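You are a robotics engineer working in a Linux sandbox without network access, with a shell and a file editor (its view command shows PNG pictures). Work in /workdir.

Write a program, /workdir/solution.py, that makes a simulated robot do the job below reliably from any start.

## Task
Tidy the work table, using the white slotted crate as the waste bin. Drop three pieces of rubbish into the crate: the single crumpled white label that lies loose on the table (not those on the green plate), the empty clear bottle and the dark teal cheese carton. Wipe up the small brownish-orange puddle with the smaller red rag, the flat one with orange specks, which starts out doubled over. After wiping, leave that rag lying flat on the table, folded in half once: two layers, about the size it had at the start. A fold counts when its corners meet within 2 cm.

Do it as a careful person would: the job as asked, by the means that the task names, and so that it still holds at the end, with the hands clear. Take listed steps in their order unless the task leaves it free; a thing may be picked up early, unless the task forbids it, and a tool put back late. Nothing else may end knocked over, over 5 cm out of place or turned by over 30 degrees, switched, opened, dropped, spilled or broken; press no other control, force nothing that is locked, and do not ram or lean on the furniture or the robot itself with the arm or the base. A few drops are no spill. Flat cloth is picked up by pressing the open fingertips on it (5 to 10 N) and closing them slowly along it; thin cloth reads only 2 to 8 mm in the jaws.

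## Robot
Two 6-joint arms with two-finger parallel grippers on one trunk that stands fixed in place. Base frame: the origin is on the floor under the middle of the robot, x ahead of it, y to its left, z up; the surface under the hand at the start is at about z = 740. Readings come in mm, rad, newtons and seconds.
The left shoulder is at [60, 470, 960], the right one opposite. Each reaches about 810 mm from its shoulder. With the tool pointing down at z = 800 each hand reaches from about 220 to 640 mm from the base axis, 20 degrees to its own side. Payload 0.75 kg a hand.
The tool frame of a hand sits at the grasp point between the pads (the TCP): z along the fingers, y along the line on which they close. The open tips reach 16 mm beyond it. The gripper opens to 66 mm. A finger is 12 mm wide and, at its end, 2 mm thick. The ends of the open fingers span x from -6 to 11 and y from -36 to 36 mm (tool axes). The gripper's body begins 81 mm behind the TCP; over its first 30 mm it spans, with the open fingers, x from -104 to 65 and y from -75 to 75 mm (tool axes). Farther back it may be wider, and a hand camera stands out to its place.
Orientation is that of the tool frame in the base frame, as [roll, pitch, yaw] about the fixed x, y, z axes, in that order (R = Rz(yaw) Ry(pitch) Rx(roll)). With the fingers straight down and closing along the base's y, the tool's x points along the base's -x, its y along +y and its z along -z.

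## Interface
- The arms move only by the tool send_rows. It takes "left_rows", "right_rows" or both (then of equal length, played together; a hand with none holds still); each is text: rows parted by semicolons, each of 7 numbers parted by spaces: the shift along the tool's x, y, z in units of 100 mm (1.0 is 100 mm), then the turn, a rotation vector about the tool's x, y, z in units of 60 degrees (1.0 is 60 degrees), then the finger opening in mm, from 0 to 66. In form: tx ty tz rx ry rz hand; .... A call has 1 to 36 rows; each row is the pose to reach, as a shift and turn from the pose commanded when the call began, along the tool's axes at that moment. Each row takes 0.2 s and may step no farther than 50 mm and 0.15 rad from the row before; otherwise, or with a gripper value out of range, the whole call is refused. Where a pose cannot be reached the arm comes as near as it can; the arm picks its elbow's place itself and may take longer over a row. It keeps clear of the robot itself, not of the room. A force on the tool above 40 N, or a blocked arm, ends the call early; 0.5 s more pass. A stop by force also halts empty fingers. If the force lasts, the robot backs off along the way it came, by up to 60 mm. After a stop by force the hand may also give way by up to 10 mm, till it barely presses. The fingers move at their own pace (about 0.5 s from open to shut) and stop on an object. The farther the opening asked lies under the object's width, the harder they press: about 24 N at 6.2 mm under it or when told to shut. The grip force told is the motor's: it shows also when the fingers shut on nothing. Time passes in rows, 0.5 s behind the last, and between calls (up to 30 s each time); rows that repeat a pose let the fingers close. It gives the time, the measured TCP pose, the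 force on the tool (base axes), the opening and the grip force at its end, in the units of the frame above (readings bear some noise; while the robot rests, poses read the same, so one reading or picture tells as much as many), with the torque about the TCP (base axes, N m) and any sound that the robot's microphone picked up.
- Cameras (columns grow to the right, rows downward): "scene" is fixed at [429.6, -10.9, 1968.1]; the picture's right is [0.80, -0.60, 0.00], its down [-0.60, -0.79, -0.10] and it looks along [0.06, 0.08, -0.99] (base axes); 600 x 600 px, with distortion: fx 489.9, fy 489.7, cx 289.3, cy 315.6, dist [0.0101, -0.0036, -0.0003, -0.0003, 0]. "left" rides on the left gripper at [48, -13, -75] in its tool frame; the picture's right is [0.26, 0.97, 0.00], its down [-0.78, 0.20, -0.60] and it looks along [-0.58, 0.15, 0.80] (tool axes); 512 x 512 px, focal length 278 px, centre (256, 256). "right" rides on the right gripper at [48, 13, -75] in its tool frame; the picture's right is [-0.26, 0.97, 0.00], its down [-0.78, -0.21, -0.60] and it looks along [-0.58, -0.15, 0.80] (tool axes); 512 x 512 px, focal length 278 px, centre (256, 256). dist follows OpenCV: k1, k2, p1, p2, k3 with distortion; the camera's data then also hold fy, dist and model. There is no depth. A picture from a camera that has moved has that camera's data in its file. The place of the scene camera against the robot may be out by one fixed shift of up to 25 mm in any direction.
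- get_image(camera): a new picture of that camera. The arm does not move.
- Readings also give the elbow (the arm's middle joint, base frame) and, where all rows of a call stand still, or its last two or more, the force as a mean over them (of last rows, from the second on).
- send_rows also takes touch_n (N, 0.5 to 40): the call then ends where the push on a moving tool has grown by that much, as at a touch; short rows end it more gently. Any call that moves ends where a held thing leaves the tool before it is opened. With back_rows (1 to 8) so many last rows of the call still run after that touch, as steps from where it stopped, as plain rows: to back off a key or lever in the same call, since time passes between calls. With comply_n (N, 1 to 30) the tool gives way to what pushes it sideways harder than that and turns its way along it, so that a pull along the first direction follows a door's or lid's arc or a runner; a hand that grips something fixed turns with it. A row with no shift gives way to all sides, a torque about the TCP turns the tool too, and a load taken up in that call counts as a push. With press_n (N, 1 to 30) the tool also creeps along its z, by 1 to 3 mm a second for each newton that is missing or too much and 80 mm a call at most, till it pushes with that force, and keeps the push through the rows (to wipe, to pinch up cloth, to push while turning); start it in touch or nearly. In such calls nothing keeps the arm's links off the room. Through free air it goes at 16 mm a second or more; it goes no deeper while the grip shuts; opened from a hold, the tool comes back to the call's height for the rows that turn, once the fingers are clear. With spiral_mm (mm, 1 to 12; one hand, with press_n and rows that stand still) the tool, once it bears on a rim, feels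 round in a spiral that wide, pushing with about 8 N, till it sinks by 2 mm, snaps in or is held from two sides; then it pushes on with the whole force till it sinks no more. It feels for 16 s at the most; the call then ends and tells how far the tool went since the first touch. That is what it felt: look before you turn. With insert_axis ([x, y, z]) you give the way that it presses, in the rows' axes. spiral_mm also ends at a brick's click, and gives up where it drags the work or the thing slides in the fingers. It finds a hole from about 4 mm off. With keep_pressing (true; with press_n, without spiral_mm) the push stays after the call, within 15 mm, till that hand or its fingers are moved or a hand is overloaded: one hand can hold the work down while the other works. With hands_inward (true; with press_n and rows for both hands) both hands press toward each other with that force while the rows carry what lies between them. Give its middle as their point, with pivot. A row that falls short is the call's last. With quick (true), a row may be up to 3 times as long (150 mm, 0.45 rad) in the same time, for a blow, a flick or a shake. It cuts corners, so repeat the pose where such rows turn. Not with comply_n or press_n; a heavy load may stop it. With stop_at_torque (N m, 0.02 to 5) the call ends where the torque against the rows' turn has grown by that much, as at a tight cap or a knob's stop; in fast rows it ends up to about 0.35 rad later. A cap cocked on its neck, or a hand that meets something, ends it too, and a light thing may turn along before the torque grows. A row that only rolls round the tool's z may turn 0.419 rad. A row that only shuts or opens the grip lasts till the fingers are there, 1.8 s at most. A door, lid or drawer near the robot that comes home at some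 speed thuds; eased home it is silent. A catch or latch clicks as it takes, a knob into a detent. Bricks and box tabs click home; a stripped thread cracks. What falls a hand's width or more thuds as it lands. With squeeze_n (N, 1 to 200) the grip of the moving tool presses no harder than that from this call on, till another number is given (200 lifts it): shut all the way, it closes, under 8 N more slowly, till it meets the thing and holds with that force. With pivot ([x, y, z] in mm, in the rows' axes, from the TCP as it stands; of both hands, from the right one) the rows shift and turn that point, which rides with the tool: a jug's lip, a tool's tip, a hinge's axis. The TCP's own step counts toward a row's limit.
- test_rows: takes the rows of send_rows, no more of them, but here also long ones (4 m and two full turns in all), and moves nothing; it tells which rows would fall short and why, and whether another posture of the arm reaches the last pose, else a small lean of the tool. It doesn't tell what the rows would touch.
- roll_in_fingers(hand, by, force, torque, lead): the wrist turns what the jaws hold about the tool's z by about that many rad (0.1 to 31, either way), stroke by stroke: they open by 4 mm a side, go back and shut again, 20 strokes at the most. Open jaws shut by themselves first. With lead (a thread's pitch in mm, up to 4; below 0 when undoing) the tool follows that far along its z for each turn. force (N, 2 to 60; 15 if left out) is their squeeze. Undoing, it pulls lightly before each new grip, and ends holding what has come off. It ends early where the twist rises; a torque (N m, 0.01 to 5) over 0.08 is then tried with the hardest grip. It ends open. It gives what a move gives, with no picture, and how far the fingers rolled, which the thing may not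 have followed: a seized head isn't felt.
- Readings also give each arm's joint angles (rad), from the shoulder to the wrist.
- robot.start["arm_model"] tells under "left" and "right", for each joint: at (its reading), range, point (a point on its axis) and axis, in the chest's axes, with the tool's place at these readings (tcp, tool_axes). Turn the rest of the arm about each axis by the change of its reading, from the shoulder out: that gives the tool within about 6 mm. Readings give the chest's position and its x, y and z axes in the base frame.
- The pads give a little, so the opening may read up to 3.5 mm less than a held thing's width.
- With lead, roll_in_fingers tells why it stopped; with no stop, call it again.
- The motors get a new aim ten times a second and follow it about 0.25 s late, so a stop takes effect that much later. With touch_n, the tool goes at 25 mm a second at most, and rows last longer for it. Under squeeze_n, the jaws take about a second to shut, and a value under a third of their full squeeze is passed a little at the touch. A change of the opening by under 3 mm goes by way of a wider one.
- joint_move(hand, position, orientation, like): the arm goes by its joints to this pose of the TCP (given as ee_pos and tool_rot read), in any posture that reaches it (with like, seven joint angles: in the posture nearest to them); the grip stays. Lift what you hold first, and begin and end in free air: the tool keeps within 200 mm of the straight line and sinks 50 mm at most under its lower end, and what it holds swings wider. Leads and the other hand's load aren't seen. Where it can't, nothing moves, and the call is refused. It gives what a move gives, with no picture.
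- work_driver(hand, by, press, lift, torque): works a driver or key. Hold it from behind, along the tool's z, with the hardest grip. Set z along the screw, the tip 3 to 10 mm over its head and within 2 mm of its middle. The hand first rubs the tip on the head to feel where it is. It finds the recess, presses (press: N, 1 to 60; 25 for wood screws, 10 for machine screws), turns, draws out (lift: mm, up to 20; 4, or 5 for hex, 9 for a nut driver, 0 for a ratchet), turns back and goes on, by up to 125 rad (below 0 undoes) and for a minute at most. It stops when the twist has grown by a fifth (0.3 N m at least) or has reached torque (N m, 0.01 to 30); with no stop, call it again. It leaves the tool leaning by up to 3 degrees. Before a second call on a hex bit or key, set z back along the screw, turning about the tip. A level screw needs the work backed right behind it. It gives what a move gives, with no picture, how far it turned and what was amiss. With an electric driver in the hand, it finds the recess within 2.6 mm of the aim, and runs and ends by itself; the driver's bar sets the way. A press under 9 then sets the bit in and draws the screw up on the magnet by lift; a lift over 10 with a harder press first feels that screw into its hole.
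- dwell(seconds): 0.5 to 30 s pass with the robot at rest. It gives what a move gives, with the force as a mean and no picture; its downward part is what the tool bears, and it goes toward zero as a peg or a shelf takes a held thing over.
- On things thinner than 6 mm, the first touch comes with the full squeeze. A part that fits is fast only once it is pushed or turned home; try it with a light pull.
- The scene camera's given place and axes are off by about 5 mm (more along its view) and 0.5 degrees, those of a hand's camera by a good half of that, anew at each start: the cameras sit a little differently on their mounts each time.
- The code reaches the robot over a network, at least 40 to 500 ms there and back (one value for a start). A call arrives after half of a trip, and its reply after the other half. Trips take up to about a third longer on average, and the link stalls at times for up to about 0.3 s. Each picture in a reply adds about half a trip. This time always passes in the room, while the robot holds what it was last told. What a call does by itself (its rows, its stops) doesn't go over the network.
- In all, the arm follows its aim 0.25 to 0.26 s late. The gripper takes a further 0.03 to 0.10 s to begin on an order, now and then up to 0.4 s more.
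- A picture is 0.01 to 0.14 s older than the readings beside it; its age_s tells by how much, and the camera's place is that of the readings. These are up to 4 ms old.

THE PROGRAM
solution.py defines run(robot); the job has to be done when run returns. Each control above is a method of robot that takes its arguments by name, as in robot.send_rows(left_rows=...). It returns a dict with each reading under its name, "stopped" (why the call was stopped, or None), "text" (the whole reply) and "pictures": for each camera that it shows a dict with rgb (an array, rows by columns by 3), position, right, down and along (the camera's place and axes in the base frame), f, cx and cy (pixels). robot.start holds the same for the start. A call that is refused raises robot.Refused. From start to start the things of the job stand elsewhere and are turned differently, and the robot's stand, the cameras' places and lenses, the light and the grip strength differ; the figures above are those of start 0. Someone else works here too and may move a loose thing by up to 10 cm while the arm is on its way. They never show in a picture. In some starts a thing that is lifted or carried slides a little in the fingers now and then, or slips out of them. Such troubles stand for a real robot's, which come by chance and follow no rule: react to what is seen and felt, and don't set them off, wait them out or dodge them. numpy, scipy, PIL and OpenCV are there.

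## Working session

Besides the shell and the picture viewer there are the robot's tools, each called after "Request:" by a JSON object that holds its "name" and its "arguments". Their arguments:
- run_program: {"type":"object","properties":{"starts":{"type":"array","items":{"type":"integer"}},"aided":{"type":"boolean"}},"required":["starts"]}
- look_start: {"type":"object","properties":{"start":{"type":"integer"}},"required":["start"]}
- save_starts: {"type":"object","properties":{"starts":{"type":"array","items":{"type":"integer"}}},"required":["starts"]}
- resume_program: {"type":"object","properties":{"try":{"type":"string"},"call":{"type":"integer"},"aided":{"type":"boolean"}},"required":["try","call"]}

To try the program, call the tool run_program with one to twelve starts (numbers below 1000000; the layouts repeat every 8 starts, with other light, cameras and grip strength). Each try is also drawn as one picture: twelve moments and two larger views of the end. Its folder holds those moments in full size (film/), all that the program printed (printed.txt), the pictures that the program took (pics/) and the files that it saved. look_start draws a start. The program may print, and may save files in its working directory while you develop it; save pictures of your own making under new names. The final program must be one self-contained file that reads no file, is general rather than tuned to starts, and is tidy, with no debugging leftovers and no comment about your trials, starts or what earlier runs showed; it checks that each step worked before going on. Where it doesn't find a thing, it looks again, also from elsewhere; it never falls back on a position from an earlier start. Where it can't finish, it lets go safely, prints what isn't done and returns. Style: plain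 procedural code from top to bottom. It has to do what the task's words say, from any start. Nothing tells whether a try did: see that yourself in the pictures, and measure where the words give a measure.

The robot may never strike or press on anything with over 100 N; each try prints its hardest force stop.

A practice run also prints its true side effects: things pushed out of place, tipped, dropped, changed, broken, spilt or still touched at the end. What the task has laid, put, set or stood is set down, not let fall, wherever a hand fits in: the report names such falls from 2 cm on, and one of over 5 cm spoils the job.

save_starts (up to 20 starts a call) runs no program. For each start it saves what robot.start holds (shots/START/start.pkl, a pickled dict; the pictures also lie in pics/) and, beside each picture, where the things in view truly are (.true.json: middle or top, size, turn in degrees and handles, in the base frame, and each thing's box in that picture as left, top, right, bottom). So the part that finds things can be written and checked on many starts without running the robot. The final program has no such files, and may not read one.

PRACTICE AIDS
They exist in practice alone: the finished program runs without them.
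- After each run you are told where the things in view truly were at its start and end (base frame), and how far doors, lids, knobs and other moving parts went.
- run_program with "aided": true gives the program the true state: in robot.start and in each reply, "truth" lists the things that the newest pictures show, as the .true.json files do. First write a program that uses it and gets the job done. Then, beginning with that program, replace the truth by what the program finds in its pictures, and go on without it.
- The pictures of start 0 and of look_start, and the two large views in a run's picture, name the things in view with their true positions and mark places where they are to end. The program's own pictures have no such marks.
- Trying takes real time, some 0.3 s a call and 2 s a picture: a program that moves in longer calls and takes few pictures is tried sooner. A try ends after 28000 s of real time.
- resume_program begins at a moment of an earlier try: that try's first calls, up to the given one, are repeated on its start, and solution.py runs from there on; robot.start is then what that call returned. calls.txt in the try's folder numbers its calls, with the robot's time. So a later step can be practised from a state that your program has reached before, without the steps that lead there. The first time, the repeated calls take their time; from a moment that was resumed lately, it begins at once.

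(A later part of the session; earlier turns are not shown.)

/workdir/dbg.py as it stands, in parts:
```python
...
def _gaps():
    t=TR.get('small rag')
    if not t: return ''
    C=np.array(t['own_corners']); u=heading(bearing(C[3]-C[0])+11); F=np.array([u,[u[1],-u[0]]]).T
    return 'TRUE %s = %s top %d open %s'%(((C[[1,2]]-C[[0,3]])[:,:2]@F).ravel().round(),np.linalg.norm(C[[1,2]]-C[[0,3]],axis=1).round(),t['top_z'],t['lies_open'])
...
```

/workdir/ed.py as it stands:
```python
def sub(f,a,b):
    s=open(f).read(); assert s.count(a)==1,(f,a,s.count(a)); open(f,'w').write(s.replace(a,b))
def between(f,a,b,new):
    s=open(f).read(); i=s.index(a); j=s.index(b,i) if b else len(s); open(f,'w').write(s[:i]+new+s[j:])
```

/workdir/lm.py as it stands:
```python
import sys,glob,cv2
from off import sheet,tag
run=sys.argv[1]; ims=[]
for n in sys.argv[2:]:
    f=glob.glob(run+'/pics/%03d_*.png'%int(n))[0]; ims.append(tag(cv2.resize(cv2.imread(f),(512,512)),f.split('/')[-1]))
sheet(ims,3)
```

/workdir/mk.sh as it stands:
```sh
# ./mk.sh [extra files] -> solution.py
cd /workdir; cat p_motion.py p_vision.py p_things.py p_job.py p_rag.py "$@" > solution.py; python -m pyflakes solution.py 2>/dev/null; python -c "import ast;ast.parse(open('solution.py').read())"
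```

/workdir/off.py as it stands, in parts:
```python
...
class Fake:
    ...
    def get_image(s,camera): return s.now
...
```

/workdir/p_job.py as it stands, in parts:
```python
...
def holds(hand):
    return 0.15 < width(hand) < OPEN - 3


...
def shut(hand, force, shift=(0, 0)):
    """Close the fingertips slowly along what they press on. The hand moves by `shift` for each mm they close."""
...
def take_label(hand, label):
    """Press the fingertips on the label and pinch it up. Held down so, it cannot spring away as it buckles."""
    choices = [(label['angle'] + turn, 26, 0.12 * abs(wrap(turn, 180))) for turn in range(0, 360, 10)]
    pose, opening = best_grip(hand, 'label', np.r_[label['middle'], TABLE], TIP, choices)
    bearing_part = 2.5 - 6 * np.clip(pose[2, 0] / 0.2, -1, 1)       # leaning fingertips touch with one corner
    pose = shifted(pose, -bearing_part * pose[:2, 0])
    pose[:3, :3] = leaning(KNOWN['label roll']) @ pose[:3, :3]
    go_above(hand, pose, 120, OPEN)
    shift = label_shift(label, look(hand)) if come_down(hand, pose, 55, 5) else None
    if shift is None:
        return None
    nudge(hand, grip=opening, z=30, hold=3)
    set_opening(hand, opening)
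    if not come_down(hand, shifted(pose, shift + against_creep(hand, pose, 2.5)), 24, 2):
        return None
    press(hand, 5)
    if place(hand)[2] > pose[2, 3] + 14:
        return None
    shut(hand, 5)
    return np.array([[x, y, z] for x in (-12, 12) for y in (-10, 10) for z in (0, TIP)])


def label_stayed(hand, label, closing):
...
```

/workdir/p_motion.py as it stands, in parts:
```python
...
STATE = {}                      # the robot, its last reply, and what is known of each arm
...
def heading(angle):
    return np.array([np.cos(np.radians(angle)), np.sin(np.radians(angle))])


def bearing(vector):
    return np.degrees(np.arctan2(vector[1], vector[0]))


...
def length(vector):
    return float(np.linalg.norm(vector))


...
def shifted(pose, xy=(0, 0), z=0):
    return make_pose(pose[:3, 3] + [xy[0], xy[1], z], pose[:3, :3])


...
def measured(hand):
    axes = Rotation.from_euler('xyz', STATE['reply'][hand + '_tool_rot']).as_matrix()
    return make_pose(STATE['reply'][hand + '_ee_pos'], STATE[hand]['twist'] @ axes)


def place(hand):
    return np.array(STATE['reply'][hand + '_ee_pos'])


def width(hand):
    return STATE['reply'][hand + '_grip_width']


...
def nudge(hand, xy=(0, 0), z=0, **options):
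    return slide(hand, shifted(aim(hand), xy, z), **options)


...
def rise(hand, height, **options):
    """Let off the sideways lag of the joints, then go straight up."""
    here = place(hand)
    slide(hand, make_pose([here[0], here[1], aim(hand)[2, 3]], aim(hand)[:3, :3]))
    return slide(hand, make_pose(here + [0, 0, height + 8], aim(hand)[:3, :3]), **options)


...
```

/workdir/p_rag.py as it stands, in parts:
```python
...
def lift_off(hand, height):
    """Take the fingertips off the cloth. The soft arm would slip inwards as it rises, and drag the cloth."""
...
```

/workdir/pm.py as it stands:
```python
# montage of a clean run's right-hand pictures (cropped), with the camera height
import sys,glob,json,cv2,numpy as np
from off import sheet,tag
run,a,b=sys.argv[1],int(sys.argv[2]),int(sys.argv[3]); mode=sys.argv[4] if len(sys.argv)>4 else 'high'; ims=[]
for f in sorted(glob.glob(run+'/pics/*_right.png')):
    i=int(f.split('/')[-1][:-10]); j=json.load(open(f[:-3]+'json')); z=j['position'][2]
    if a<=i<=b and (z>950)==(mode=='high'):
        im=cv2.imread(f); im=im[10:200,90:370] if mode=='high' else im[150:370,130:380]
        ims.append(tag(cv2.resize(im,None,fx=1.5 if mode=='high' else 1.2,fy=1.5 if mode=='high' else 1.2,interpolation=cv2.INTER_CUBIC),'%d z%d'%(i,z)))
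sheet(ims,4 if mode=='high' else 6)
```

View /workdir/v/a.png

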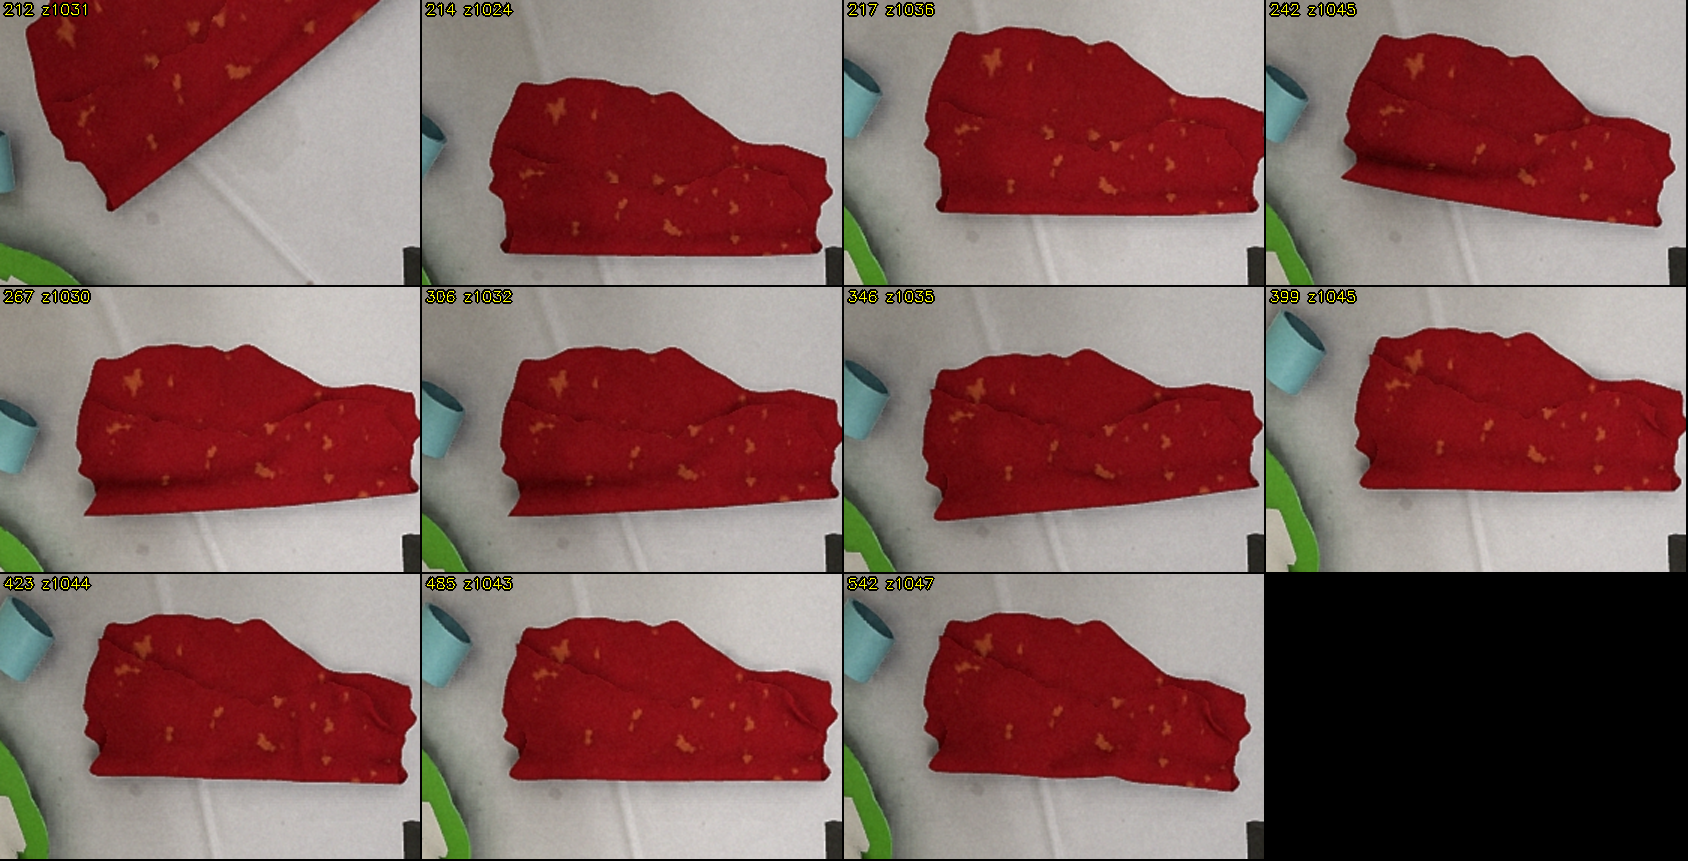

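```bash
cd /workdir && cat mkres.py; cat > x_lab.py <<'E'

def _run(robot):
    begin0(robot)
E
sed -n 1,5p x_cl.py; grep -n "def restore" -A22 *.py | head -40; python pm.py runs/060_start300 200 306 low
```

```text
# usage: mkres.py body.py run:k [run:k ...] -> solution.py that restores the program's state after call k (picked by the resumed time)
import pickle,sys,os,numpy as np
from scipy.spatial.transform import Rotation as R
S={}
for a in sys.argv[2:]:
    run,k=a.split(':'); k=int(k); L=pickle.load(open('runs/'+run+'/log.pkl','rb')); arms={}
    for h in('left','right'):
        arms[h]={q:np.array(v).tolist() for q,v in L[k+1]['arms'][h].items()}
        arms[h]['shoulder']=np.add(L[0]['chest position'],L[0]['arm_model'][h]['point'][1]).tolist()
        p=L[0]['pictures'][h]; C=np.eye(4); C[:3,:3]=np.transpose([p['right'],p['down'],p['along']]); C[:3,3]=p['position']; P=np.eye(4); P[:3,:3]=R.from_euler('xyz',L[0][h+'_tool_rot']).as_matrix(); P[:3,3]=L[0][h+'_ee_pos']; arms[h]['in_camera']=(np.linalg.inv(C)@P).tolist()
        g=[float(r['args'][h+'_rows'].split()[-1]) for r in L[:k+1] if h+'_rows' in r['args']]; arms[h]['grip']=g[-1] if g else 66
    S[L[k]['t']]=(a,arms)
head='''

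SAVED=%r
def restore(robot):
    tag,arms=SAVED[min(SAVED,key=lambda t:abs(t-robot.start['t']))]
    STATE.update(robot=robot,reply=robot.start,white={}); KNOWN['binned']=[]
    for h,a in arms.items(): STATE[h]=dict({q:np.array(v) for q,v in a.items()},grip=a['grip'],brightest=0)
    return tag
'''%S
open('/tmp/head.py','w').write(head); os.system('./mk.sh dbg.py /tmp/head.py '+sys.argv[1])


def _run(robot):
    restore(robot); hand='right'; KNOWN['not done']={}
    def say(t): print(t,place(hand),width(hand),STATE['reply']['right_grip_force']); look(hand)
mkres.py:16:def restore(robot):
mkres.py-17-    tag,arms=SAVED[min(SAVED,key=lambda t:abs(t-robot.start['t']))]
mkres.py-18-    STATE.update(robot=robot,reply=robot.start,white={}); KNOWN['binned']=[]
mkres.py-19-    for h,a in arms.items(): STATE[h]=dict({q:np.array(v) for q,v in a.items()},grip=a['grip'],brightest=0)
mkres.py-20-    return tag
mkres.py-21-'''%S
mkres.py-22-open('/tmp/head.py','w').write(head); os.system('./mk.sh dbg.py /tmp/head.py '+sys.argv[1])
```

View /workdir/v/a.png

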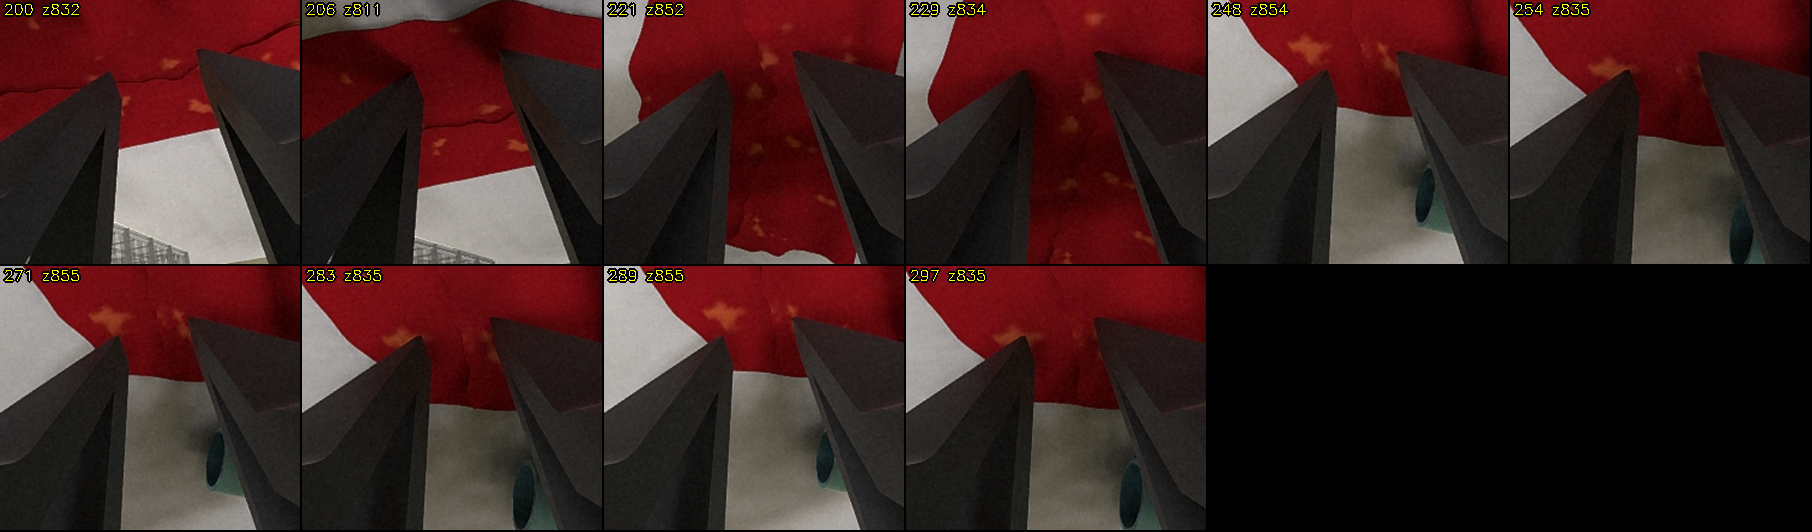

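```bash
cd /workdir && sed -n 186,206p runs/060_start300/calls.txt | tr '\n' ';'; cat > solution.py <<'E'
def run(robot):
    s=robot.start
    for h in ('left','right'): print(h,s[h+'_ee_pos'],s[h+'_tool_rot'],s[h+'_grip_width'],s[h+'_grip_force'],s[h+'_contact_force'])
    print(s['text'][:600])
    h='left' if s['t']<200 else 'right'
    for c in (h,'scene'):
        r=robot.get_image(camera=c)
        print([(t['name'],t['centre']) for t in r.get('truth',[]) if 'crumpled' in t['name']])
E
```

```text
186 345.6 s get_image;187 347.0 s send_rows;188 348.7 s send_rows;189 349.9 s send_rows;190 351.5 s send_rows;191 353.9 s send_rows;192 356.3 s send_rows;193 356.6 s get_image;194 359.8 s send_rows;195 361.6 s send_rows;196 362.6 s send_rows;197 364.0 s send_rows;198 365.2 s send_rows;199 366.2 s send_rows;200 368.2 s send_rows;201 369.2 s send_rows;202 370.6 s send_rows;203 372.9 s send_rows;204 376.3 s send_rows;205 376.6 s get_image;206 383.1 s send_rows;
```

Request:
{"name": "resume_program", "arguments": {"try": "060_start300", "call": 38, "aided": true}}

```text
start 300: the program ran to its end; ended at 70 s after 2 calls; force stops 0; side effects: spoilt label is still touched; picture: runs/061_start300/film.png
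truly, at the start (base frame, mm): crumpled label middle [360.0, 350.0, 742.0], its own corners [[342.0, 370.0, 740.0], [338.0, 333.0, 742.0], [378.0, 330.0, 742.0], [382.0, 366.0, 740.0]], 100% lying open; slotted crate middle [716.0, 371.0, 812.0], turned -90.0 degrees; empty bottle middle [411.0, 251.0, 817.0], turned 167.0 degrees; cheese carton middle [320.0, 250.0, 757.0], turned -90.0 degrees; small rag middle [380.0, 130.0, 742.0], its own corners [[278.0, 126.0, 740.0], [300.0, 130.0, 743.0], [465.0, 86.0, 744.0], [446.0, 58.0, 740.0]], 69% lying open; white work table top [588.0, 66.0, 740.0], turned -90.0 degrees; bottle cap middle [411.0, 251.0, 888.0], turned 167.0 degrees; glue cap middle [461.0, -121.0, 753.0], turned -57.0 degrees; paper label middle [526.0, -25.0, 750.0], its own corners [[505.0, -42.0, 756.0], [510.0, -3.0, 756.0], [548.0, -7.0, 746.0], [543.0, -47.0, 745.0]], 100% lying open; paper label middle [540.0, -2.0, 751.0], its own corners [[516.0, 9.0, 761.0], [552.0, 24.0, 752.0], [566.0, -13.0, 746.0], [528.0, -27.0, 749.0]], 100% lying open; paper label middle [542.0, 8.0, 751.0], its own corners [[557.0, -15.0, 745.0], [565.0, 24.0, 748.0], [528.0, 30.0, 762.0], [518.0, -7.0, 753.0]], 100% lying open; paper label middle [537.0, -56.0, 748.0], its own corners [[516.0, -38.0, 753.0], [520.0, -78.0, 753.0], [559.0, -74.0, 746.0], [554.0, -34.0, 743.0]], 100% lying open; paper label middle [545.0, -69.0, 748.0], its own corners [[521.0, -54.0, 751.0], [531.0, -93.0, 753.0], [569.0, -83.0, 746.0], [559.0, -44.0, 745.0]], 100% lying open; paper label middle [554.0, -43.0, 745.0], its own corners [[566.0, -69.0, 744.0], [529.0, -55.0, 750.0], [543.0, -18.0, 746.0], [580.0, -32.0, 743.0]], 100% lying open; paper label middle [553.0, -82.0, 749.0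], its own corners [[565.0, -57.0, 746.0], [528.0, -69.0, 752.0], [542.0, -106.0, 757.0], [578.0, -95.0, 746.0]], 100% lying open; paper label middle [556.0, -87.0, 748.0], its own corners [[583.0, -94.0, 744.0], [562.0, -60.0, 743.0], [529.0, -81.0, 751.0], [551.0, -115.0, 753.0]], 100% lying open
truly, at the end (base frame, mm): crumpled label middle [357.0, 348.0, 744.0], its own corners [[343.0, 360.0, 755.0], [335.0, 342.0, 749.0], [371.0, 325.0, 746.0], [373.0, 364.0, 747.0]], 77% lying open; slotted crate middle [716.0, 371.0, 812.0], turned -90.0 degrees; empty bottle middle [411.0, 251.0, 817.0], turned 167.0 degrees; cheese carton middle [320.0, 250.0, 757.0], turned -90.0 degrees; small rag middle [380.0, 130.0, 742.0], its own corners [[278.0, 126.0, 740.0], [300.0, 130.0, 743.0], [465.0, 86.0, 744.0], [446.0, 58.0, 740.0]], 69% lying open; white work table top [588.0, 66.0, 740.0], turned -90.0 degrees; bottle cap middle [411.0, 251.0, 888.0], turned 167.0 degrees; large rag middle [320.0, -370.0, 751.0], its own corners [[279.0, -273.0, 740.0], [336.0, -466.0, 740.0], [389.0, -446.0, 740.0], [337.0, -271.0, 740.0]], 43% lying open; paper label middle [581.0, 35.0, 750.0], its own corners [[608.0, 43.0, 750.0], [573.0, 61.0, 759.0], [554.0, 27.0, 751.0], [589.0, 9.0, 743.0]], 100% lying open; paper label middle [542.0, 8.0, 751.0], its own corners [[557.0, -15.0, 745.0], [565.0, 24.0, 748.0], [528.0, 30.0, 762.0], [518.0, -7.0, 753.0]], 100% lying open; paper label middle [540.0, -2.0, 751.0], its own corners [[516.0, 9.0, 761.0], [552.0, 24.0, 752.0], [566.0, -13.0, 746.0], [528.0, -27.0, 749.0]], 100% lying open; paper label middle [585.0, 25.0, 749.0], its own corners [[605.0, 44.0, 751.0], [604.0, 5.0, 744.0], [564.0, 6.0, 746.0], [566.0, 45.0, 754.0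]], 100% lying open; paper label middle [612.0, 39.0, 750.0], its own corners [[607.0, 65.0, 758.0], [584.0, 34.0, 749.0], [616.0, 11.0, 744.0], [640.0, 43.0, 752.0]], 100% lying open; paper label middle [526.0, -25.0, 750.0], its own corners [[505.0, -42.0, 756.0], [510.0, -3.0, 756.0], [548.0, -7.0, 746.0], [543.0, -47.0, 745.0]], 100% lying open; paper label middle [604.0, 14.0, 745.0], its own corners [[578.0, 25.0, 747.0], [593.0, -12.0, 743.0], [630.0, 3.0, 743.0], [615.0, 39.0, 750.0]], 100% lying open; paper label middle [565.0, -13.0, 745.0], its own corners [[575.0, -39.0, 744.0], [591.0, -2.0, 744.0], [554.0, 13.0, 749.0], [539.0, -24.0, 748.0]], 100% lying open
left [360.0, 351.8, 758.0] [3.107, -0.022, -1.222] 0.0 33.1 [-5.3, 3.2, 12.5]
right [307.2, -541.2, 1015.2] [3.114, -0.01, 2.878] 66.0 0.2 [0.9, -0.9, -0.7]
t: 69.2
left_ee_pos: [360.0, 351.8, 758.0]
left_tool_rot: [3.107, -0.022, -1.222]
left_contact_force: [-5.3, 3.2, 12.5]
left_mean force: [-6.37, 3.42, 12.13]
left_torque: [0.07, 0.18, -0.07]
left_grip_width: 0.0
left_grip_force: 33.1
left_joint angles: [0.351, 0.393, 0.0, 2.208, 0.075, 0.555, 2.204]
left_elbow: [219.0, 412.1, 1215.0]
right_ee_pos: [307.2, -541.2, 1015.2]
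right_tool_rot: [3.114, -0.01, 2.878]
right_contact_force: [0.9, -0.9, -0.7]
right_mean force: [2.08, -0.67, -0.43]
right_torque: [0.0, 0.05, 0.01]
right_grip_width: 66.0
right_grip_force: 0.2
right_joint angles: [-0.302, -0.3
[('crumpled label', [357.0, 348.0, 744.0])]
[('crumpled label', [357.0, 348.0, 744.0])]
```

```bash
cd /workdir && ls runs/061_start300/pics/; python - <<'E'
import cv2,glob
f=sorted(glob.glob('runs/061_start300/pics/*_left.png'))[-1]
im=cv2.imread(f)[110:310,150:350]; cv2.imwrite('v/a.png',cv2.resize(im,None,fx=4,fy=4,interpolation=cv2.INTER_CUBIC))
E
```

```text
051_left.json
051_left.png
052_scene.json
052_scene.png
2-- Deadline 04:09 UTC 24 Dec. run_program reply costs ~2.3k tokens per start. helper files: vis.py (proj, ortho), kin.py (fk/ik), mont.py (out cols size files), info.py
3:- Layout: rag/carton/label/puddle/plate/bottles fixed on table (table y shift 0/+50/+150: layouts 0,3,5,7 / 1,2,6 / 4); bottle + crate vary. Scene cam viewpoint varies a lot.
4-- ViperX arms: shoulder (60,+-470,960), wrist reach 605, wrist->TCP 200. Shoulder friction gives +-13mm lag in z.
5-- Hand pose error (layout 0): right rot (-1,0,+2.9) deg, left (1.4,1.1,-1.4), const in base frame; cam mount +-4mm per start.
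6-- Rag at start: own corners c0(278,-24) bottom-near, c1(300,-20) top-near, c2(465,-64) top-far, c3(446,-92) bottom-far; gaps 22/34 mm => start fold does NOT count, must be corrected. fold line (279,32)-(490,-9). Best possible ~11/5 mm.
--
--
30-- (ctx4) Crate floor 280x415 (bright warm), rim 323x461 x14 wide (blue-grey). Wrist behind gripper body is narrow (~r20). L0 set-down has ~0 model clearance but works. Enter crate by rotating arm about the shoulder (raised()).
31:- p_things.py (find_crate, find_hub, find_carton/find_bottle/find_label -> lists), p_job.py (seek, planner, take_*, put_in_crate) written; p_rag.py = rag steps + run(). Build: ./mk.sh
32:- Run 020 (first full job, aided log; dbg.py writes note.txt): bottle+carton OK 2/2, label 1/2, fold 0/2
33-- Run 020 fold: mid pinch with pull (-21U,+18N) buckles flap (ridge top 768), near half stays. Strain-free motion = rotation th about pivot U0~22 on fold: point(U,n) moves th*(-n,U-U0), th~0.2. rv.py N runs = rag montage; off.replay(run,cam).
34-- (ctx5) Run 021: pinch U=68, lift 7, pull (-13U,+8N) => gaps 15/4 top 756 (BEST); U=90 (-11,15) => 11/6 top 761; U=22 bad; layout 4 pinch slipped twice at first pull (U=110,178).
35:- Failed flap pinch shows as grip_force~0 at width 1.5 (edge went under outer finger?) -> retry with less roll. tm.py = test fold measurement; lg.py run a b hand = log lines. level on carton fixed; label_shift (print match) added.
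36:- Run 022 (full, aided log, starts 4-7): 6 and 7 OK (gaps 13/5; check carton of 7 is inside); 4: fold 20/8 top 761; 5: label on floor, bottle not taken.
37:- 022_5 label: held at width 0.4 but judged lost, opened in mid-air -> launched. Never open in air; empty reads exactly 0.0. fp.py = per-pinch corner motion. Pinch at U<80 drags near end of lower layer too => use U~88, pull (near+far)/3.
38-- Added lying bottle / carton-on-any-face finders, shows_in_crate. cache.pkl + off.cached() + t5.py [e|c] = finder test. x.py = recovery experiment (drops each thing once). 4 full starts take ~45 min real.
39-- Run 023 (18,20,21,24; handle U~89): binning 4/4 (crate moved 10mm in L0, 6mm in 21), fold 1/4 only.
40-- Double-layer pinch (width>=1.8) coincided with inner finger >=14mm inside flap edge & roll~0.3; good: inset 9-12. Re-pinching at same crease catches both again => use fresh handle. pv.py = close-up before pinch. Plan: servo inset by close-up edge trace.
--
44-- local lower-corner tracking added (tm2.py = error stats; tv.py = before/after picture)
45:- Run 025 (recovery exp 25,27,30,31): label failed 4/4 (2-3 launched, one left on table but believed binned); 31: lying bottle no room, carton on side failed
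46-- level() now centres each view on the found thing, border -6 for carton (start 31 had twist wrong by 9 deg from rag in template). Twist is constant per layout.
47-- ed.py = sub/between edit helpers; ll.py run a b [thing] = left log with truth. crate_has_gained (before/after diff) replaced shows_in_crate. Next: full aided runs 32+
48:- Run 026 (full aided 31,33,34,35): 3/4. 33: label on floor, rag stuck to finger and carried off; 34 fold top 766
49:- Label explosions: 2/3 after 'weak grip' state (w~2, g<8) which followed a "held thing left the tool" stop + re-press. lt.py runs = table of label pinches. Finger pressing ON label can hook it.
50-- Rag: w=0.0 with g>0 can be a HOLD (single layer) -> always pull, always open to 20 a few mm above the table; keep roll ~5.5 (doubles at <=3.5).
51-- mkres.py run k body.py = build solution.py for resume_program from call k
52-- (ctx7) Run 028: stall w1.4/g0 was an EMPTY grip; g at w=0 tells nothing (empty gave 26).
--
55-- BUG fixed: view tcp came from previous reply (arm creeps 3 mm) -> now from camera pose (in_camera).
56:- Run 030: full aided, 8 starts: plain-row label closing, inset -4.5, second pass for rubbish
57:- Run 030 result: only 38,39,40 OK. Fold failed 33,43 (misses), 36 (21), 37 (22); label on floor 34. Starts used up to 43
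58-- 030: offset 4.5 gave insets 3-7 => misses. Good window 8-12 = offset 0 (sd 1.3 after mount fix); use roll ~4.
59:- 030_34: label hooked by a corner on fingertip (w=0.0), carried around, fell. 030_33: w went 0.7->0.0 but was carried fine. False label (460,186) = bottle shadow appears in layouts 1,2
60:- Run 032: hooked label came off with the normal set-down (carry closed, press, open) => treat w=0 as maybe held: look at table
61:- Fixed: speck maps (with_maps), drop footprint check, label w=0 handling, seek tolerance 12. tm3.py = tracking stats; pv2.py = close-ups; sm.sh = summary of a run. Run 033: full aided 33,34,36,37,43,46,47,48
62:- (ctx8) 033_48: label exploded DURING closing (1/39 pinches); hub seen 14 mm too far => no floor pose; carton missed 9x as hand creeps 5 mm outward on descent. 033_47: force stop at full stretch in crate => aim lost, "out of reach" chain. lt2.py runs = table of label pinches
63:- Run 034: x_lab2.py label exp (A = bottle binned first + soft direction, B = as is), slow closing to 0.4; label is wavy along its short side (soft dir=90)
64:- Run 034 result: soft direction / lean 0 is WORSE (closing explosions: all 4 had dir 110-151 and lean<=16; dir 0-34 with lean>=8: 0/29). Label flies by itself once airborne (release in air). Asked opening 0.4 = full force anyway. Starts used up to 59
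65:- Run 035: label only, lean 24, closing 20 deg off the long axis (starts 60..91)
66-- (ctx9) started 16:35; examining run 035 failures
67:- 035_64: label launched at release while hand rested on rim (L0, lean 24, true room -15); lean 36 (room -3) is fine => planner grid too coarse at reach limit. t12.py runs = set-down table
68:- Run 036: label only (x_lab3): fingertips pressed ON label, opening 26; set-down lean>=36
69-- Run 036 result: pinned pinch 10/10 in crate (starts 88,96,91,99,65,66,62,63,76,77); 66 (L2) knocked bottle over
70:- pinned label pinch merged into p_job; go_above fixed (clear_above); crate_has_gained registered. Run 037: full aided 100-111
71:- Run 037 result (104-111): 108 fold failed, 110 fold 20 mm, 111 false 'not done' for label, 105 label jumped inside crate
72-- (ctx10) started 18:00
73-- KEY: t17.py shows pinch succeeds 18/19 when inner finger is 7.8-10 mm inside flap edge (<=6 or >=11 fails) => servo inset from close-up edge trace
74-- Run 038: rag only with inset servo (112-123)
--
76-- Run 039: rag only, hover edge + lift_off
77:- (ctx11) started 19:00; run 039 7/7; fix label misses then final unaided runs (starts >=160)
78:- label_stayed + roll fix, ghost spots removed, land bias -0.8. Run 040: full aided 160-168,172,175,183
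79:- Run 040: 8/10 (175 near gap 21 judged ok; 165 fold failed 18/29; 160 label jumped in crate, false not-done). Starts used: 160-167,175,183
80-- 165: w=1.6 was DOUBLE (threshold now 1.55); t26.py: program inset window 8.2-10.3 => INSET 9.1, bias 0. rs.sh NNN = rag pinch summary. Run 041: x_dbl.py forces a double first pinch to test recovery
81-- Run 041 (inset 11, roll 2.5): no doubles, 5/6 ok; 169: near gap stays 20 (ridge across flap takes up the pull, as 140,175). Starts used 160-173,175,183
82-- resume must start at a send_rows call (not get_image); build first, resume in a LATER turn. x_sp.py = smoothing the ridge by spreading fingers (169:82,140:88,175:177)
--
92-- 22:10 tidied; final_v1.py = first clean candidate; run 053 = unaided on 1000,2001,3002,4003,5004,6005,7006,8007,123453,987652
93:- Run 053 (final_v1, unaided, 10 starts): 8/10. 1000 label on floor (NO message), 6005 (L5) fold 29/29; 2001 many pinches (18/7); 5004 far 19
94:- 053_1000: label was in crate, thrown out when the CARTON landed on it (7006 carton also on label). Keep loads farther from label
95:- (ctx13) started 23:48; old6_p_* = v1 sources; planner: label to a side, loads far from label
96-- 6005: first pinch took the lower layer too (as 165). x_cl.py = stepwise closing pictures, resume 040_start165:149
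97-- 054: closing drags BOTH layers with inner finger, lobe stays => lower layer creases. Try hand moving inward while closing (cv.py = table-fixed close-ups)
98-- 055: closing with 13 mm inward hand motion keeps lower layer flat => adopted (shut(hand, force, shift))
--
```

View /workdir/v/a.png

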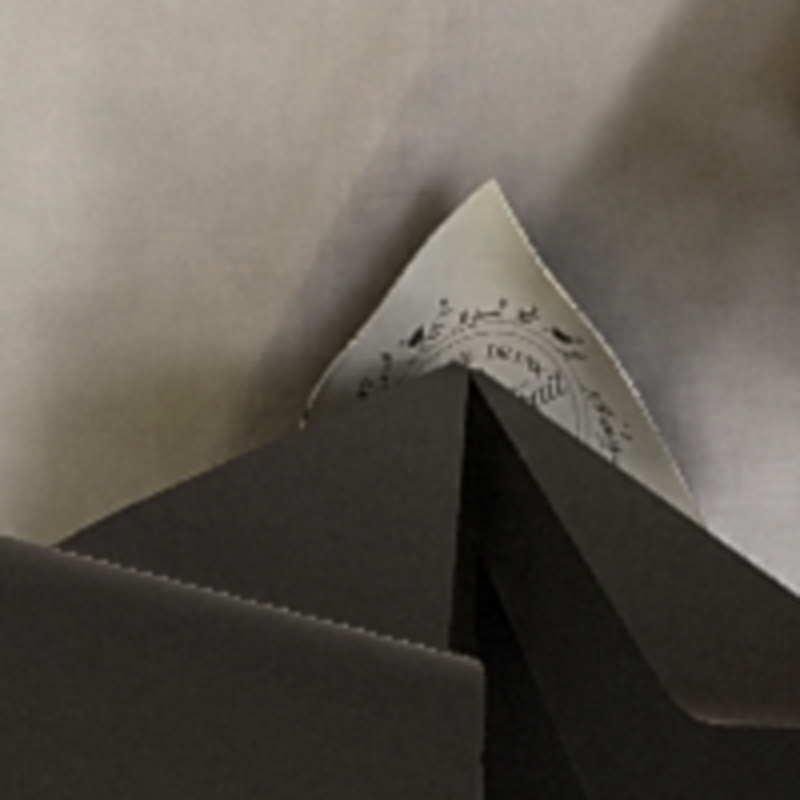

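```bash
cd /workdir && cat > raw.py <<'E'
import numpy as np
def mk(robot,h):
    def go(zs,gs,xy=(0,0),**k):
        n=len(gs); zs=np.linspace(0,zs,n+1)[1:]; f=np.linspace(0,1,n+1)[1:]
        return robot.send_rows(**{h+'_rows':';'.join('%.4f %.4f %.4f 0 0 0 %.2f'%(xy[0]*a/100,xy[1]*a/100,-z/100,g) for z,g,a in zip(zs,gs,f))},**k)
    def say(t,r):
        q=robot.get_image(camera=h)
        print(t,r[h+'_ee_pos'],r[h+'_grip_width'],r[h+'_grip_force'],r['stopped'],[(x['centre'],x.get('top_z'),x.get('lies_open')) for x in q.get('truth',[]) if 'crumpled' in x['name']])
    return go,say
E
cat raw.py - > solution.py <<'E'
def run(robot):
    go,say=mk(robot,'left')
    say('up1',go(49,[0]*5))
    say('up2',go(150,[0]*7))
    say('wait',go(0,[0]*7))
E
```

```text
(no output)
```

Request:
{"name": "resume_program", "arguments": {"try": "060_start300", "call": 38, "aided": true}}

```text
start 300: the program ran to its end; ended at 77 s after 6 calls; force stops 0; side effects: spoilt label is still touched; picture: runs/062_start300/film.png
truly, at the start (base frame, mm): crumpled label middle [360.0, 350.0, 742.0], its own corners [[342.0, 370.0, 740.0], [338.0, 333.0, 742.0], [378.0, 330.0, 742.0], [382.0, 366.0, 740.0]], 100% lying open; slotted crate middle [716.0, 371.0, 812.0], turned -90.0 degrees; empty bottle middle [411.0, 251.0, 817.0], turned 167.0 degrees; cheese carton middle [320.0, 250.0, 757.0], turned -90.0 degrees; small rag middle [380.0, 130.0, 742.0], its own corners [[278.0, 126.0, 740.0], [300.0, 130.0, 743.0], [465.0, 86.0, 744.0], [446.0, 58.0, 740.0]], 69% lying open; white work table top [588.0, 66.0, 740.0], turned -90.0 degrees; bottle cap middle [411.0, 251.0, 888.0], turned 167.0 degrees; glue cap middle [461.0, -121.0, 753.0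], turned -57.0 degrees; paper label middle [526.0, -25.0, 750.0], its own corners [[505.0, -42.0, 756.0], [510.0, -3.0, 756.0], [548.0, -7.0, 746.0], [543.0, -47.0, 745.0]], 100% lying open; paper label middle [540.0, -2.0, 751.0], its own corners [[516.0, 9.0, 761.0], [552.0, 24.0, 752.0], [566.0, -13.0, 746.0], [528.0, -27.0, 749.0]], 100% lying open; paper label middle [542.0, 8.0, 751.0], its own corners [[557.0, -15.0, 745.0], [565.0, 24.0, 748.0], [528.0, 30.0, 762.0], [518.0, -7.0, 753.0]], 100% lying open; paper label middle [537.0, -56.0, 748.0], its own corners [[516.0, -38.0, 753.0], [520.0, -78.0, 753.0], [559.0, -74.0, 746.0], [554.0, -34.0, 743.0]], 100% lying open; paper label middle [545.0, -69.0, 748.0], its own corners [[521.0, -54.0, 751.0], [531.0, -93.0, 753.0], [569.0, -83.0, 746.0], [559.0, -44.0, 745.0]], 100% lying open; paper label middle [554.0, -43.0, 745.0], its own corners [[566.0, -69.0, 744.0], [529.0, -55.0, 750.0], [543.0, -18.0, 746.0], [580.0, -32.0, 743.0]], 100% lying open; paper label middle [553.0, -82.0, 749.0], its own corners [[565.0, -57.0, 746.0], [528.0, -69.0, 752.0], [542.0, -106.0, 757.0], [578.0, -95.0, 746.0]], 100% lying open; paper label middle [556.0, -87.0, 748.0], its own corners [[583.0, -94.0, 744.0], [562.0, -60.0, 743.0], [529.0, -81.0, 751.0], [551.0, -115.0, 753.0]], 100% lying open
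truly, at the end (base frame, mm): crumpled label middle [359.0, 357.0, 927.0], its own corners [[347.0, 371.0, 940.0], [335.0, 354.0, 923.0], [369.0, 333.0, 928.0], [377.0, 370.0, 931.0]], 77% lying open; slotted crate middle [716.0, 371.0, 812.0], turned -90.0 degrees; empty bottle middle [411.0, 251.0, 817.0], turned 167.0 degrees; cheese carton middle [320.0, 250.0, 757.0], turned -90.0 degrees; small rag middle [380.0, 130.0, 742.0], its own corners [[278.0, 126.0, 740.0], [300.0, 130.0, 743.0], [465.0, 86.0, 744.0], [446.0, 58.0, 740.0]], 69% lying open; white work table top [588.0, 66.0, 740.0], turned -90.0 degrees; bottle cap middle [411.0, 251.0, 888.0], turned 167.0 degrees; large rag middle [320.0, -370.0, 751.0], its own corners [[279.0, -273.0, 740.0], [336.0, -466.0, 740.0], [389.0, -446.0, 740.0], [337.0, -271.0, 740.0]], 43% lying open; bottle cap middle [690.0, 86.0, 888.0], turned -94.0 degrees; paper label middle [581.0, 35.0, 750.0], its own corners [[608.0, 43.0, 750.0], [573.0, 61.0, 759.0], [554.0, 27.0, 751.0], [589.0, 9.0, 743.0]], 100% lying open; paper label middle [542.0, 8.0, 751.0], its own corners [[557.0, -15.0, 745.0], [565.0, 24.0, 748.0], [528.0, 30.0, 762.0], [518.0, -7.0, 753.0]], 100% lying open; paper label middle [540.0, -2.0, 751.0], its own corners [[516.0, 9.0, 761.0], [552.0, 24.0, 752.0], [566.0, -13.0, 746.0], [528.0, -27.0, 749.0]], 100% lying open; paper label middle [585.0, 25.0, 749.0], its own corners [[605.0, 44.0, 751.0], [604.0, 5.0, 744.0], [564.0, 6.0, 746.0], [566.0, 45.0, 754.0]], 100% lying open; labelled bottle middle [690.0, 86.0, 817.0], turned -94.0 degrees; paper label middle [612.0, 39.0, 750.0], its own corners [[607.0, 65.0, 758.0], [584.0, 34.0, 749.0], [616.0, 11.0, 744.0], [640.0, 43.0, 752.0]], 100%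 lying open; paper strip middle [551.0, -281.0, 740.0], its own corners [[562.0, -274.0, 741.0], [522.0, -284.0, 740.0], [524.0, -291.0, 740.0], [578.0, -281.0, 741.0]], 100% lying open
up1 [353.0, 356.5, 792.3] 0.0 33.1 None [([349.0, 354.0, 775.0], 789.0, 0.82)]
up2 [361.7, 357.8, 941.8] 0.0 32.7 None [([358.0, 357.0, 926.0], 939.0, 0.76)]
wait [362.6, 357.7, 943.4] 0.0 32.9 None [([359.0, 357.0, 927.0], 940.0, 0.77)]
```

```bash
cd /workdir && cat raw.py - > solution.py <<'E'
def run(robot):
    go,say=mk(robot,'left')
    say('open',go(0,list(np.linspace(0,30,9)[1:])+[30],press_n=3))
    say('up1',go(49,[30]*5))
    say('up2',go(50,[30]*4))
E
```

```text
(no output)
```

Request:
{"name": "resume_program", "arguments": {"try": "060_start300", "call": 38, "aided": true}}

```text
start 300: the program ran to its end; ended at 77 s after 6 calls; force stops 0; side effects: none; picture: runs/063_start300/film.png
truly, at the start (base frame, mm): crumpled label middle [360.0, 350.0, 742.0], its own corners [[342.0, 370.0, 740.0], [338.0, 333.0, 742.0], [378.0, 330.0, 742.0], [382.0, 366.0, 740.0]], 100% lying open; slotted crate middle [716.0, 371.0, 812.0], turned -90.0 degrees; empty bottle middle [411.0, 251.0, 817.0], turned 167.0 degrees; cheese carton middle [320.0, 250.0, 757.0], turned -90.0 degrees; small rag middle [380.0, 130.0, 742.0], its own corners [[278.0, 126.0, 740.0], [300.0, 130.0, 743.0], [465.0, 86.0, 744.0], [446.0, 58.0, 740.0]], 69% lying open; white work table top [588.0, 66.0, 740.0], turned -90.0 degrees; bottle cap middle [411.0, 251.0, 888.0], turned 167.0 degrees; glue cap middle [461.0, -121.0, 753.0], turned -57.0 degrees; paper label middle [526.0, -25.0, 750.0], its own corners [[505.0, -42.0, 756.0], [510.0, -3.0, 756.0], [548.0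, -7.0, 746.0], [543.0, -47.0, 745.0]], 100% lying open; paper label middle [540.0, -2.0, 751.0], its own corners [[516.0, 9.0, 761.0], [552.0, 24.0, 752.0], [566.0, -13.0, 746.0], [528.0, -27.0, 749.0]], 100% lying open; paper label middle [542.0, 8.0, 751.0], its own corners [[557.0, -15.0, 745.0], [565.0, 24.0, 748.0], [528.0, 30.0, 762.0], [518.0, -7.0, 753.0]], 100% lying open; paper label middle [537.0, -56.0, 748.0], its own corners [[516.0, -38.0, 753.0], [520.0, -78.0, 753.0], [559.0, -74.0, 746.0], [554.0, -34.0, 743.0]], 100% lying open; paper label middle [545.0, -69.0, 748.0], its own corners [[521.0, -54.0, 751.0], [531.0, -93.0, 753.0], [569.0, -83.0, 746.0], [559.0, -44.0, 745.0]], 100% lying open; paper label middle [554.0, -43.0, 745.0], its own corners [[566.0, -69.0, 744.0], [529.0, -55.0, 750.0], [543.0, -18.0, 746.0], [580.0, -32.0, 743.0]], 100% lying open; paper label middle [553.0, -82.0, 749.0], its own corners [[565.0, -57.0, 746.0], [528.0, -69.0, 752.0], [542.0, -106.0, 757.0], [578.0, -95.0, 746.0]], 100% lying open; paper label middle [556.0, -87.0, 748.0], its own corners [[583.0, -94.0, 744.0], [562.0, -60.0, 743.0], [529.0, -81.0, 751.0], [551.0, -115.0, 753.0]], 100% lying open
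truly, at the end (base frame, mm): crumpled label middle [363.0, 353.0, 744.0], its own corners [[350.0, 370.0, 754.0], [339.0, 344.0, 743.0], [376.0, 330.0, 747.0], [384.0, 368.0, 744.0]], 89% lying open; slotted crate middle [716.0, 371.0, 812.0], turned -90.0 degrees; empty bottle middle [411.0, 251.0, 817.0], turned 167.0 degrees; cheese carton middle [320.0, 250.0, 757.0], turned -90.0 degrees; small rag middle [380.0, 130.0, 742.0], its own corners [[278.0, 126.0, 740.0], [300.0, 130.0, 743.0], [465.0, 86.0, 744.0], [446.0, 58.0, 740.0]], 69% lying open; white work table top [588.0, 66.0, 740.0], turned -90.0 degrees; bottle cap middle [411.0, 251.0, 888.0], turned 167.0 degrees; large rag middle [320.0, -370.0, 751.0], its own corners [[279.0, -273.0, 740.0], [336.0, -466.0, 740.0], [389.0, -446.0, 740.0], [337.0, -271.0, 740.0]], 43% lying open; paper label middle [581.0, 35.0, 750.0], its own corners [[608.0, 43.0, 750.0], [573.0, 61.0, 759.0], [554.0, 27.0, 751.0], [589.0, 9.0, 743.0]], 100% lying open; paper label middle [542.0, 8.0, 751.0], its own corners [[557.0, -15.0, 745.0], [565.0, 24.0, 748.0], [528.0, 30.0, 762.0], [518.0, -7.0, 753.0]], 100% lying open; paper label middle [540.0, -2.0, 751.0], its own corners [[516.0, 9.0, 761.0], [552.0, 24.0, 752.0], [566.0, -13.0, 746.0], [528.0, -27.0, 749.0]], 100% lying open; paper label middle [585.0, 25.0, 749.0], its own corners [[605.0, 44.0, 751.0], [604.0, 5.0, 744.0], [564.0, 6.0, 746.0], [566.0, 45.0, 754.0]], 100% lying open; paper label middle [612.0, 39.0, 750.0], its own corners [[607.0, 65.0, 758.0], [584.0, 34.0, 749.0], [616.0, 11.0, 744.0], [640.0, 43.0, 752.0]], 100% lying open; paper label middle [526.0, -25.0, 750.0], its own corners [[505.0, -42.0, 756.0], [510.0, -3.0, 756.0], [548.0, -7.0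, 746.0], [543.0, -47.0, 745.0]], 100% lying open; labelled bottle middle [690.0, 86.0, 817.0], turned -94.0 degrees; bottle cap middle [690.0, 86.0, 888.0], turned -94.0 degrees
open [360.1, 351.5, 757.7] 29.8 0.0 None [([369.0, 350.0, 743.0], 755.0, 0.89)]
up1 [352.5, 356.4, 792.9] 30.4 0.1 None [([363.0, 353.0, 744.0], 754.0, 0.89)]
up2 [355.4, 356.3, 843.0] 30.4 0.0 None [([363.0, 353.0, 744.0], 754.0, 0.89)]
```

```bash
cd /workdir && python - <<'E'
from ed import *
sub('p_job.py',"""    shut(hand, 5)
""","""    shut(hand, 5)
    if not holds(hand):     # caught by a mere point, it would fall off on the way
        nudge(hand, grip=12, rows=3, hold=1, press_n=3)
""")
E
cat > x_p.py <<'E'

def _run(robot):
    hand='right'; STATE.update(robot=robot,reply=robot.start,white={})
    STATE[hand]={'shoulder':np.array([60,-470,960.]),'twist':np.eye(3),'mount':np.zeros(3),'lag':np.zeros(3),'grip':0,'brightest':0}
    STATE[hand]['aim']=shifted(measured(hand),z=-16)
    def say(t):
        robot.get_image(camera=hand); print(t,place(hand),width(hand),STATE['reply']['right_grip_force'],_gaps())
    say('shut'); print(STATE['reply']['right_tool_rot'])
    C=np.array(TR['small rag']['own_corners']); u=heading(bearing(C[3]-C[0])+11); n=np.array([u[1],-u[0]])
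    goal=place(hand)+np.r_[-8.4*u+14*n,6]
    lift_off(hand,5); say('lifted')
    for _ in range(9):
        miss=goal-place(hand)
        if length(miss[:2])<2 or not holds(hand): break
        nudge(hand,0.6*miss[:2],0.5*miss[2],step=4); say('pull')
    nudge(hand,grip=22,rows=5); say('open'); rise(hand,40); say('up')
E
./mk.sh dbg.py x_p.py; python lm.py runs/060_start305 $(ls runs/060_start305/pics/*_left.png | xargs -n1 basename | cut -c1-3 | sed -n '12,23p')
```

```text
(no output)
```

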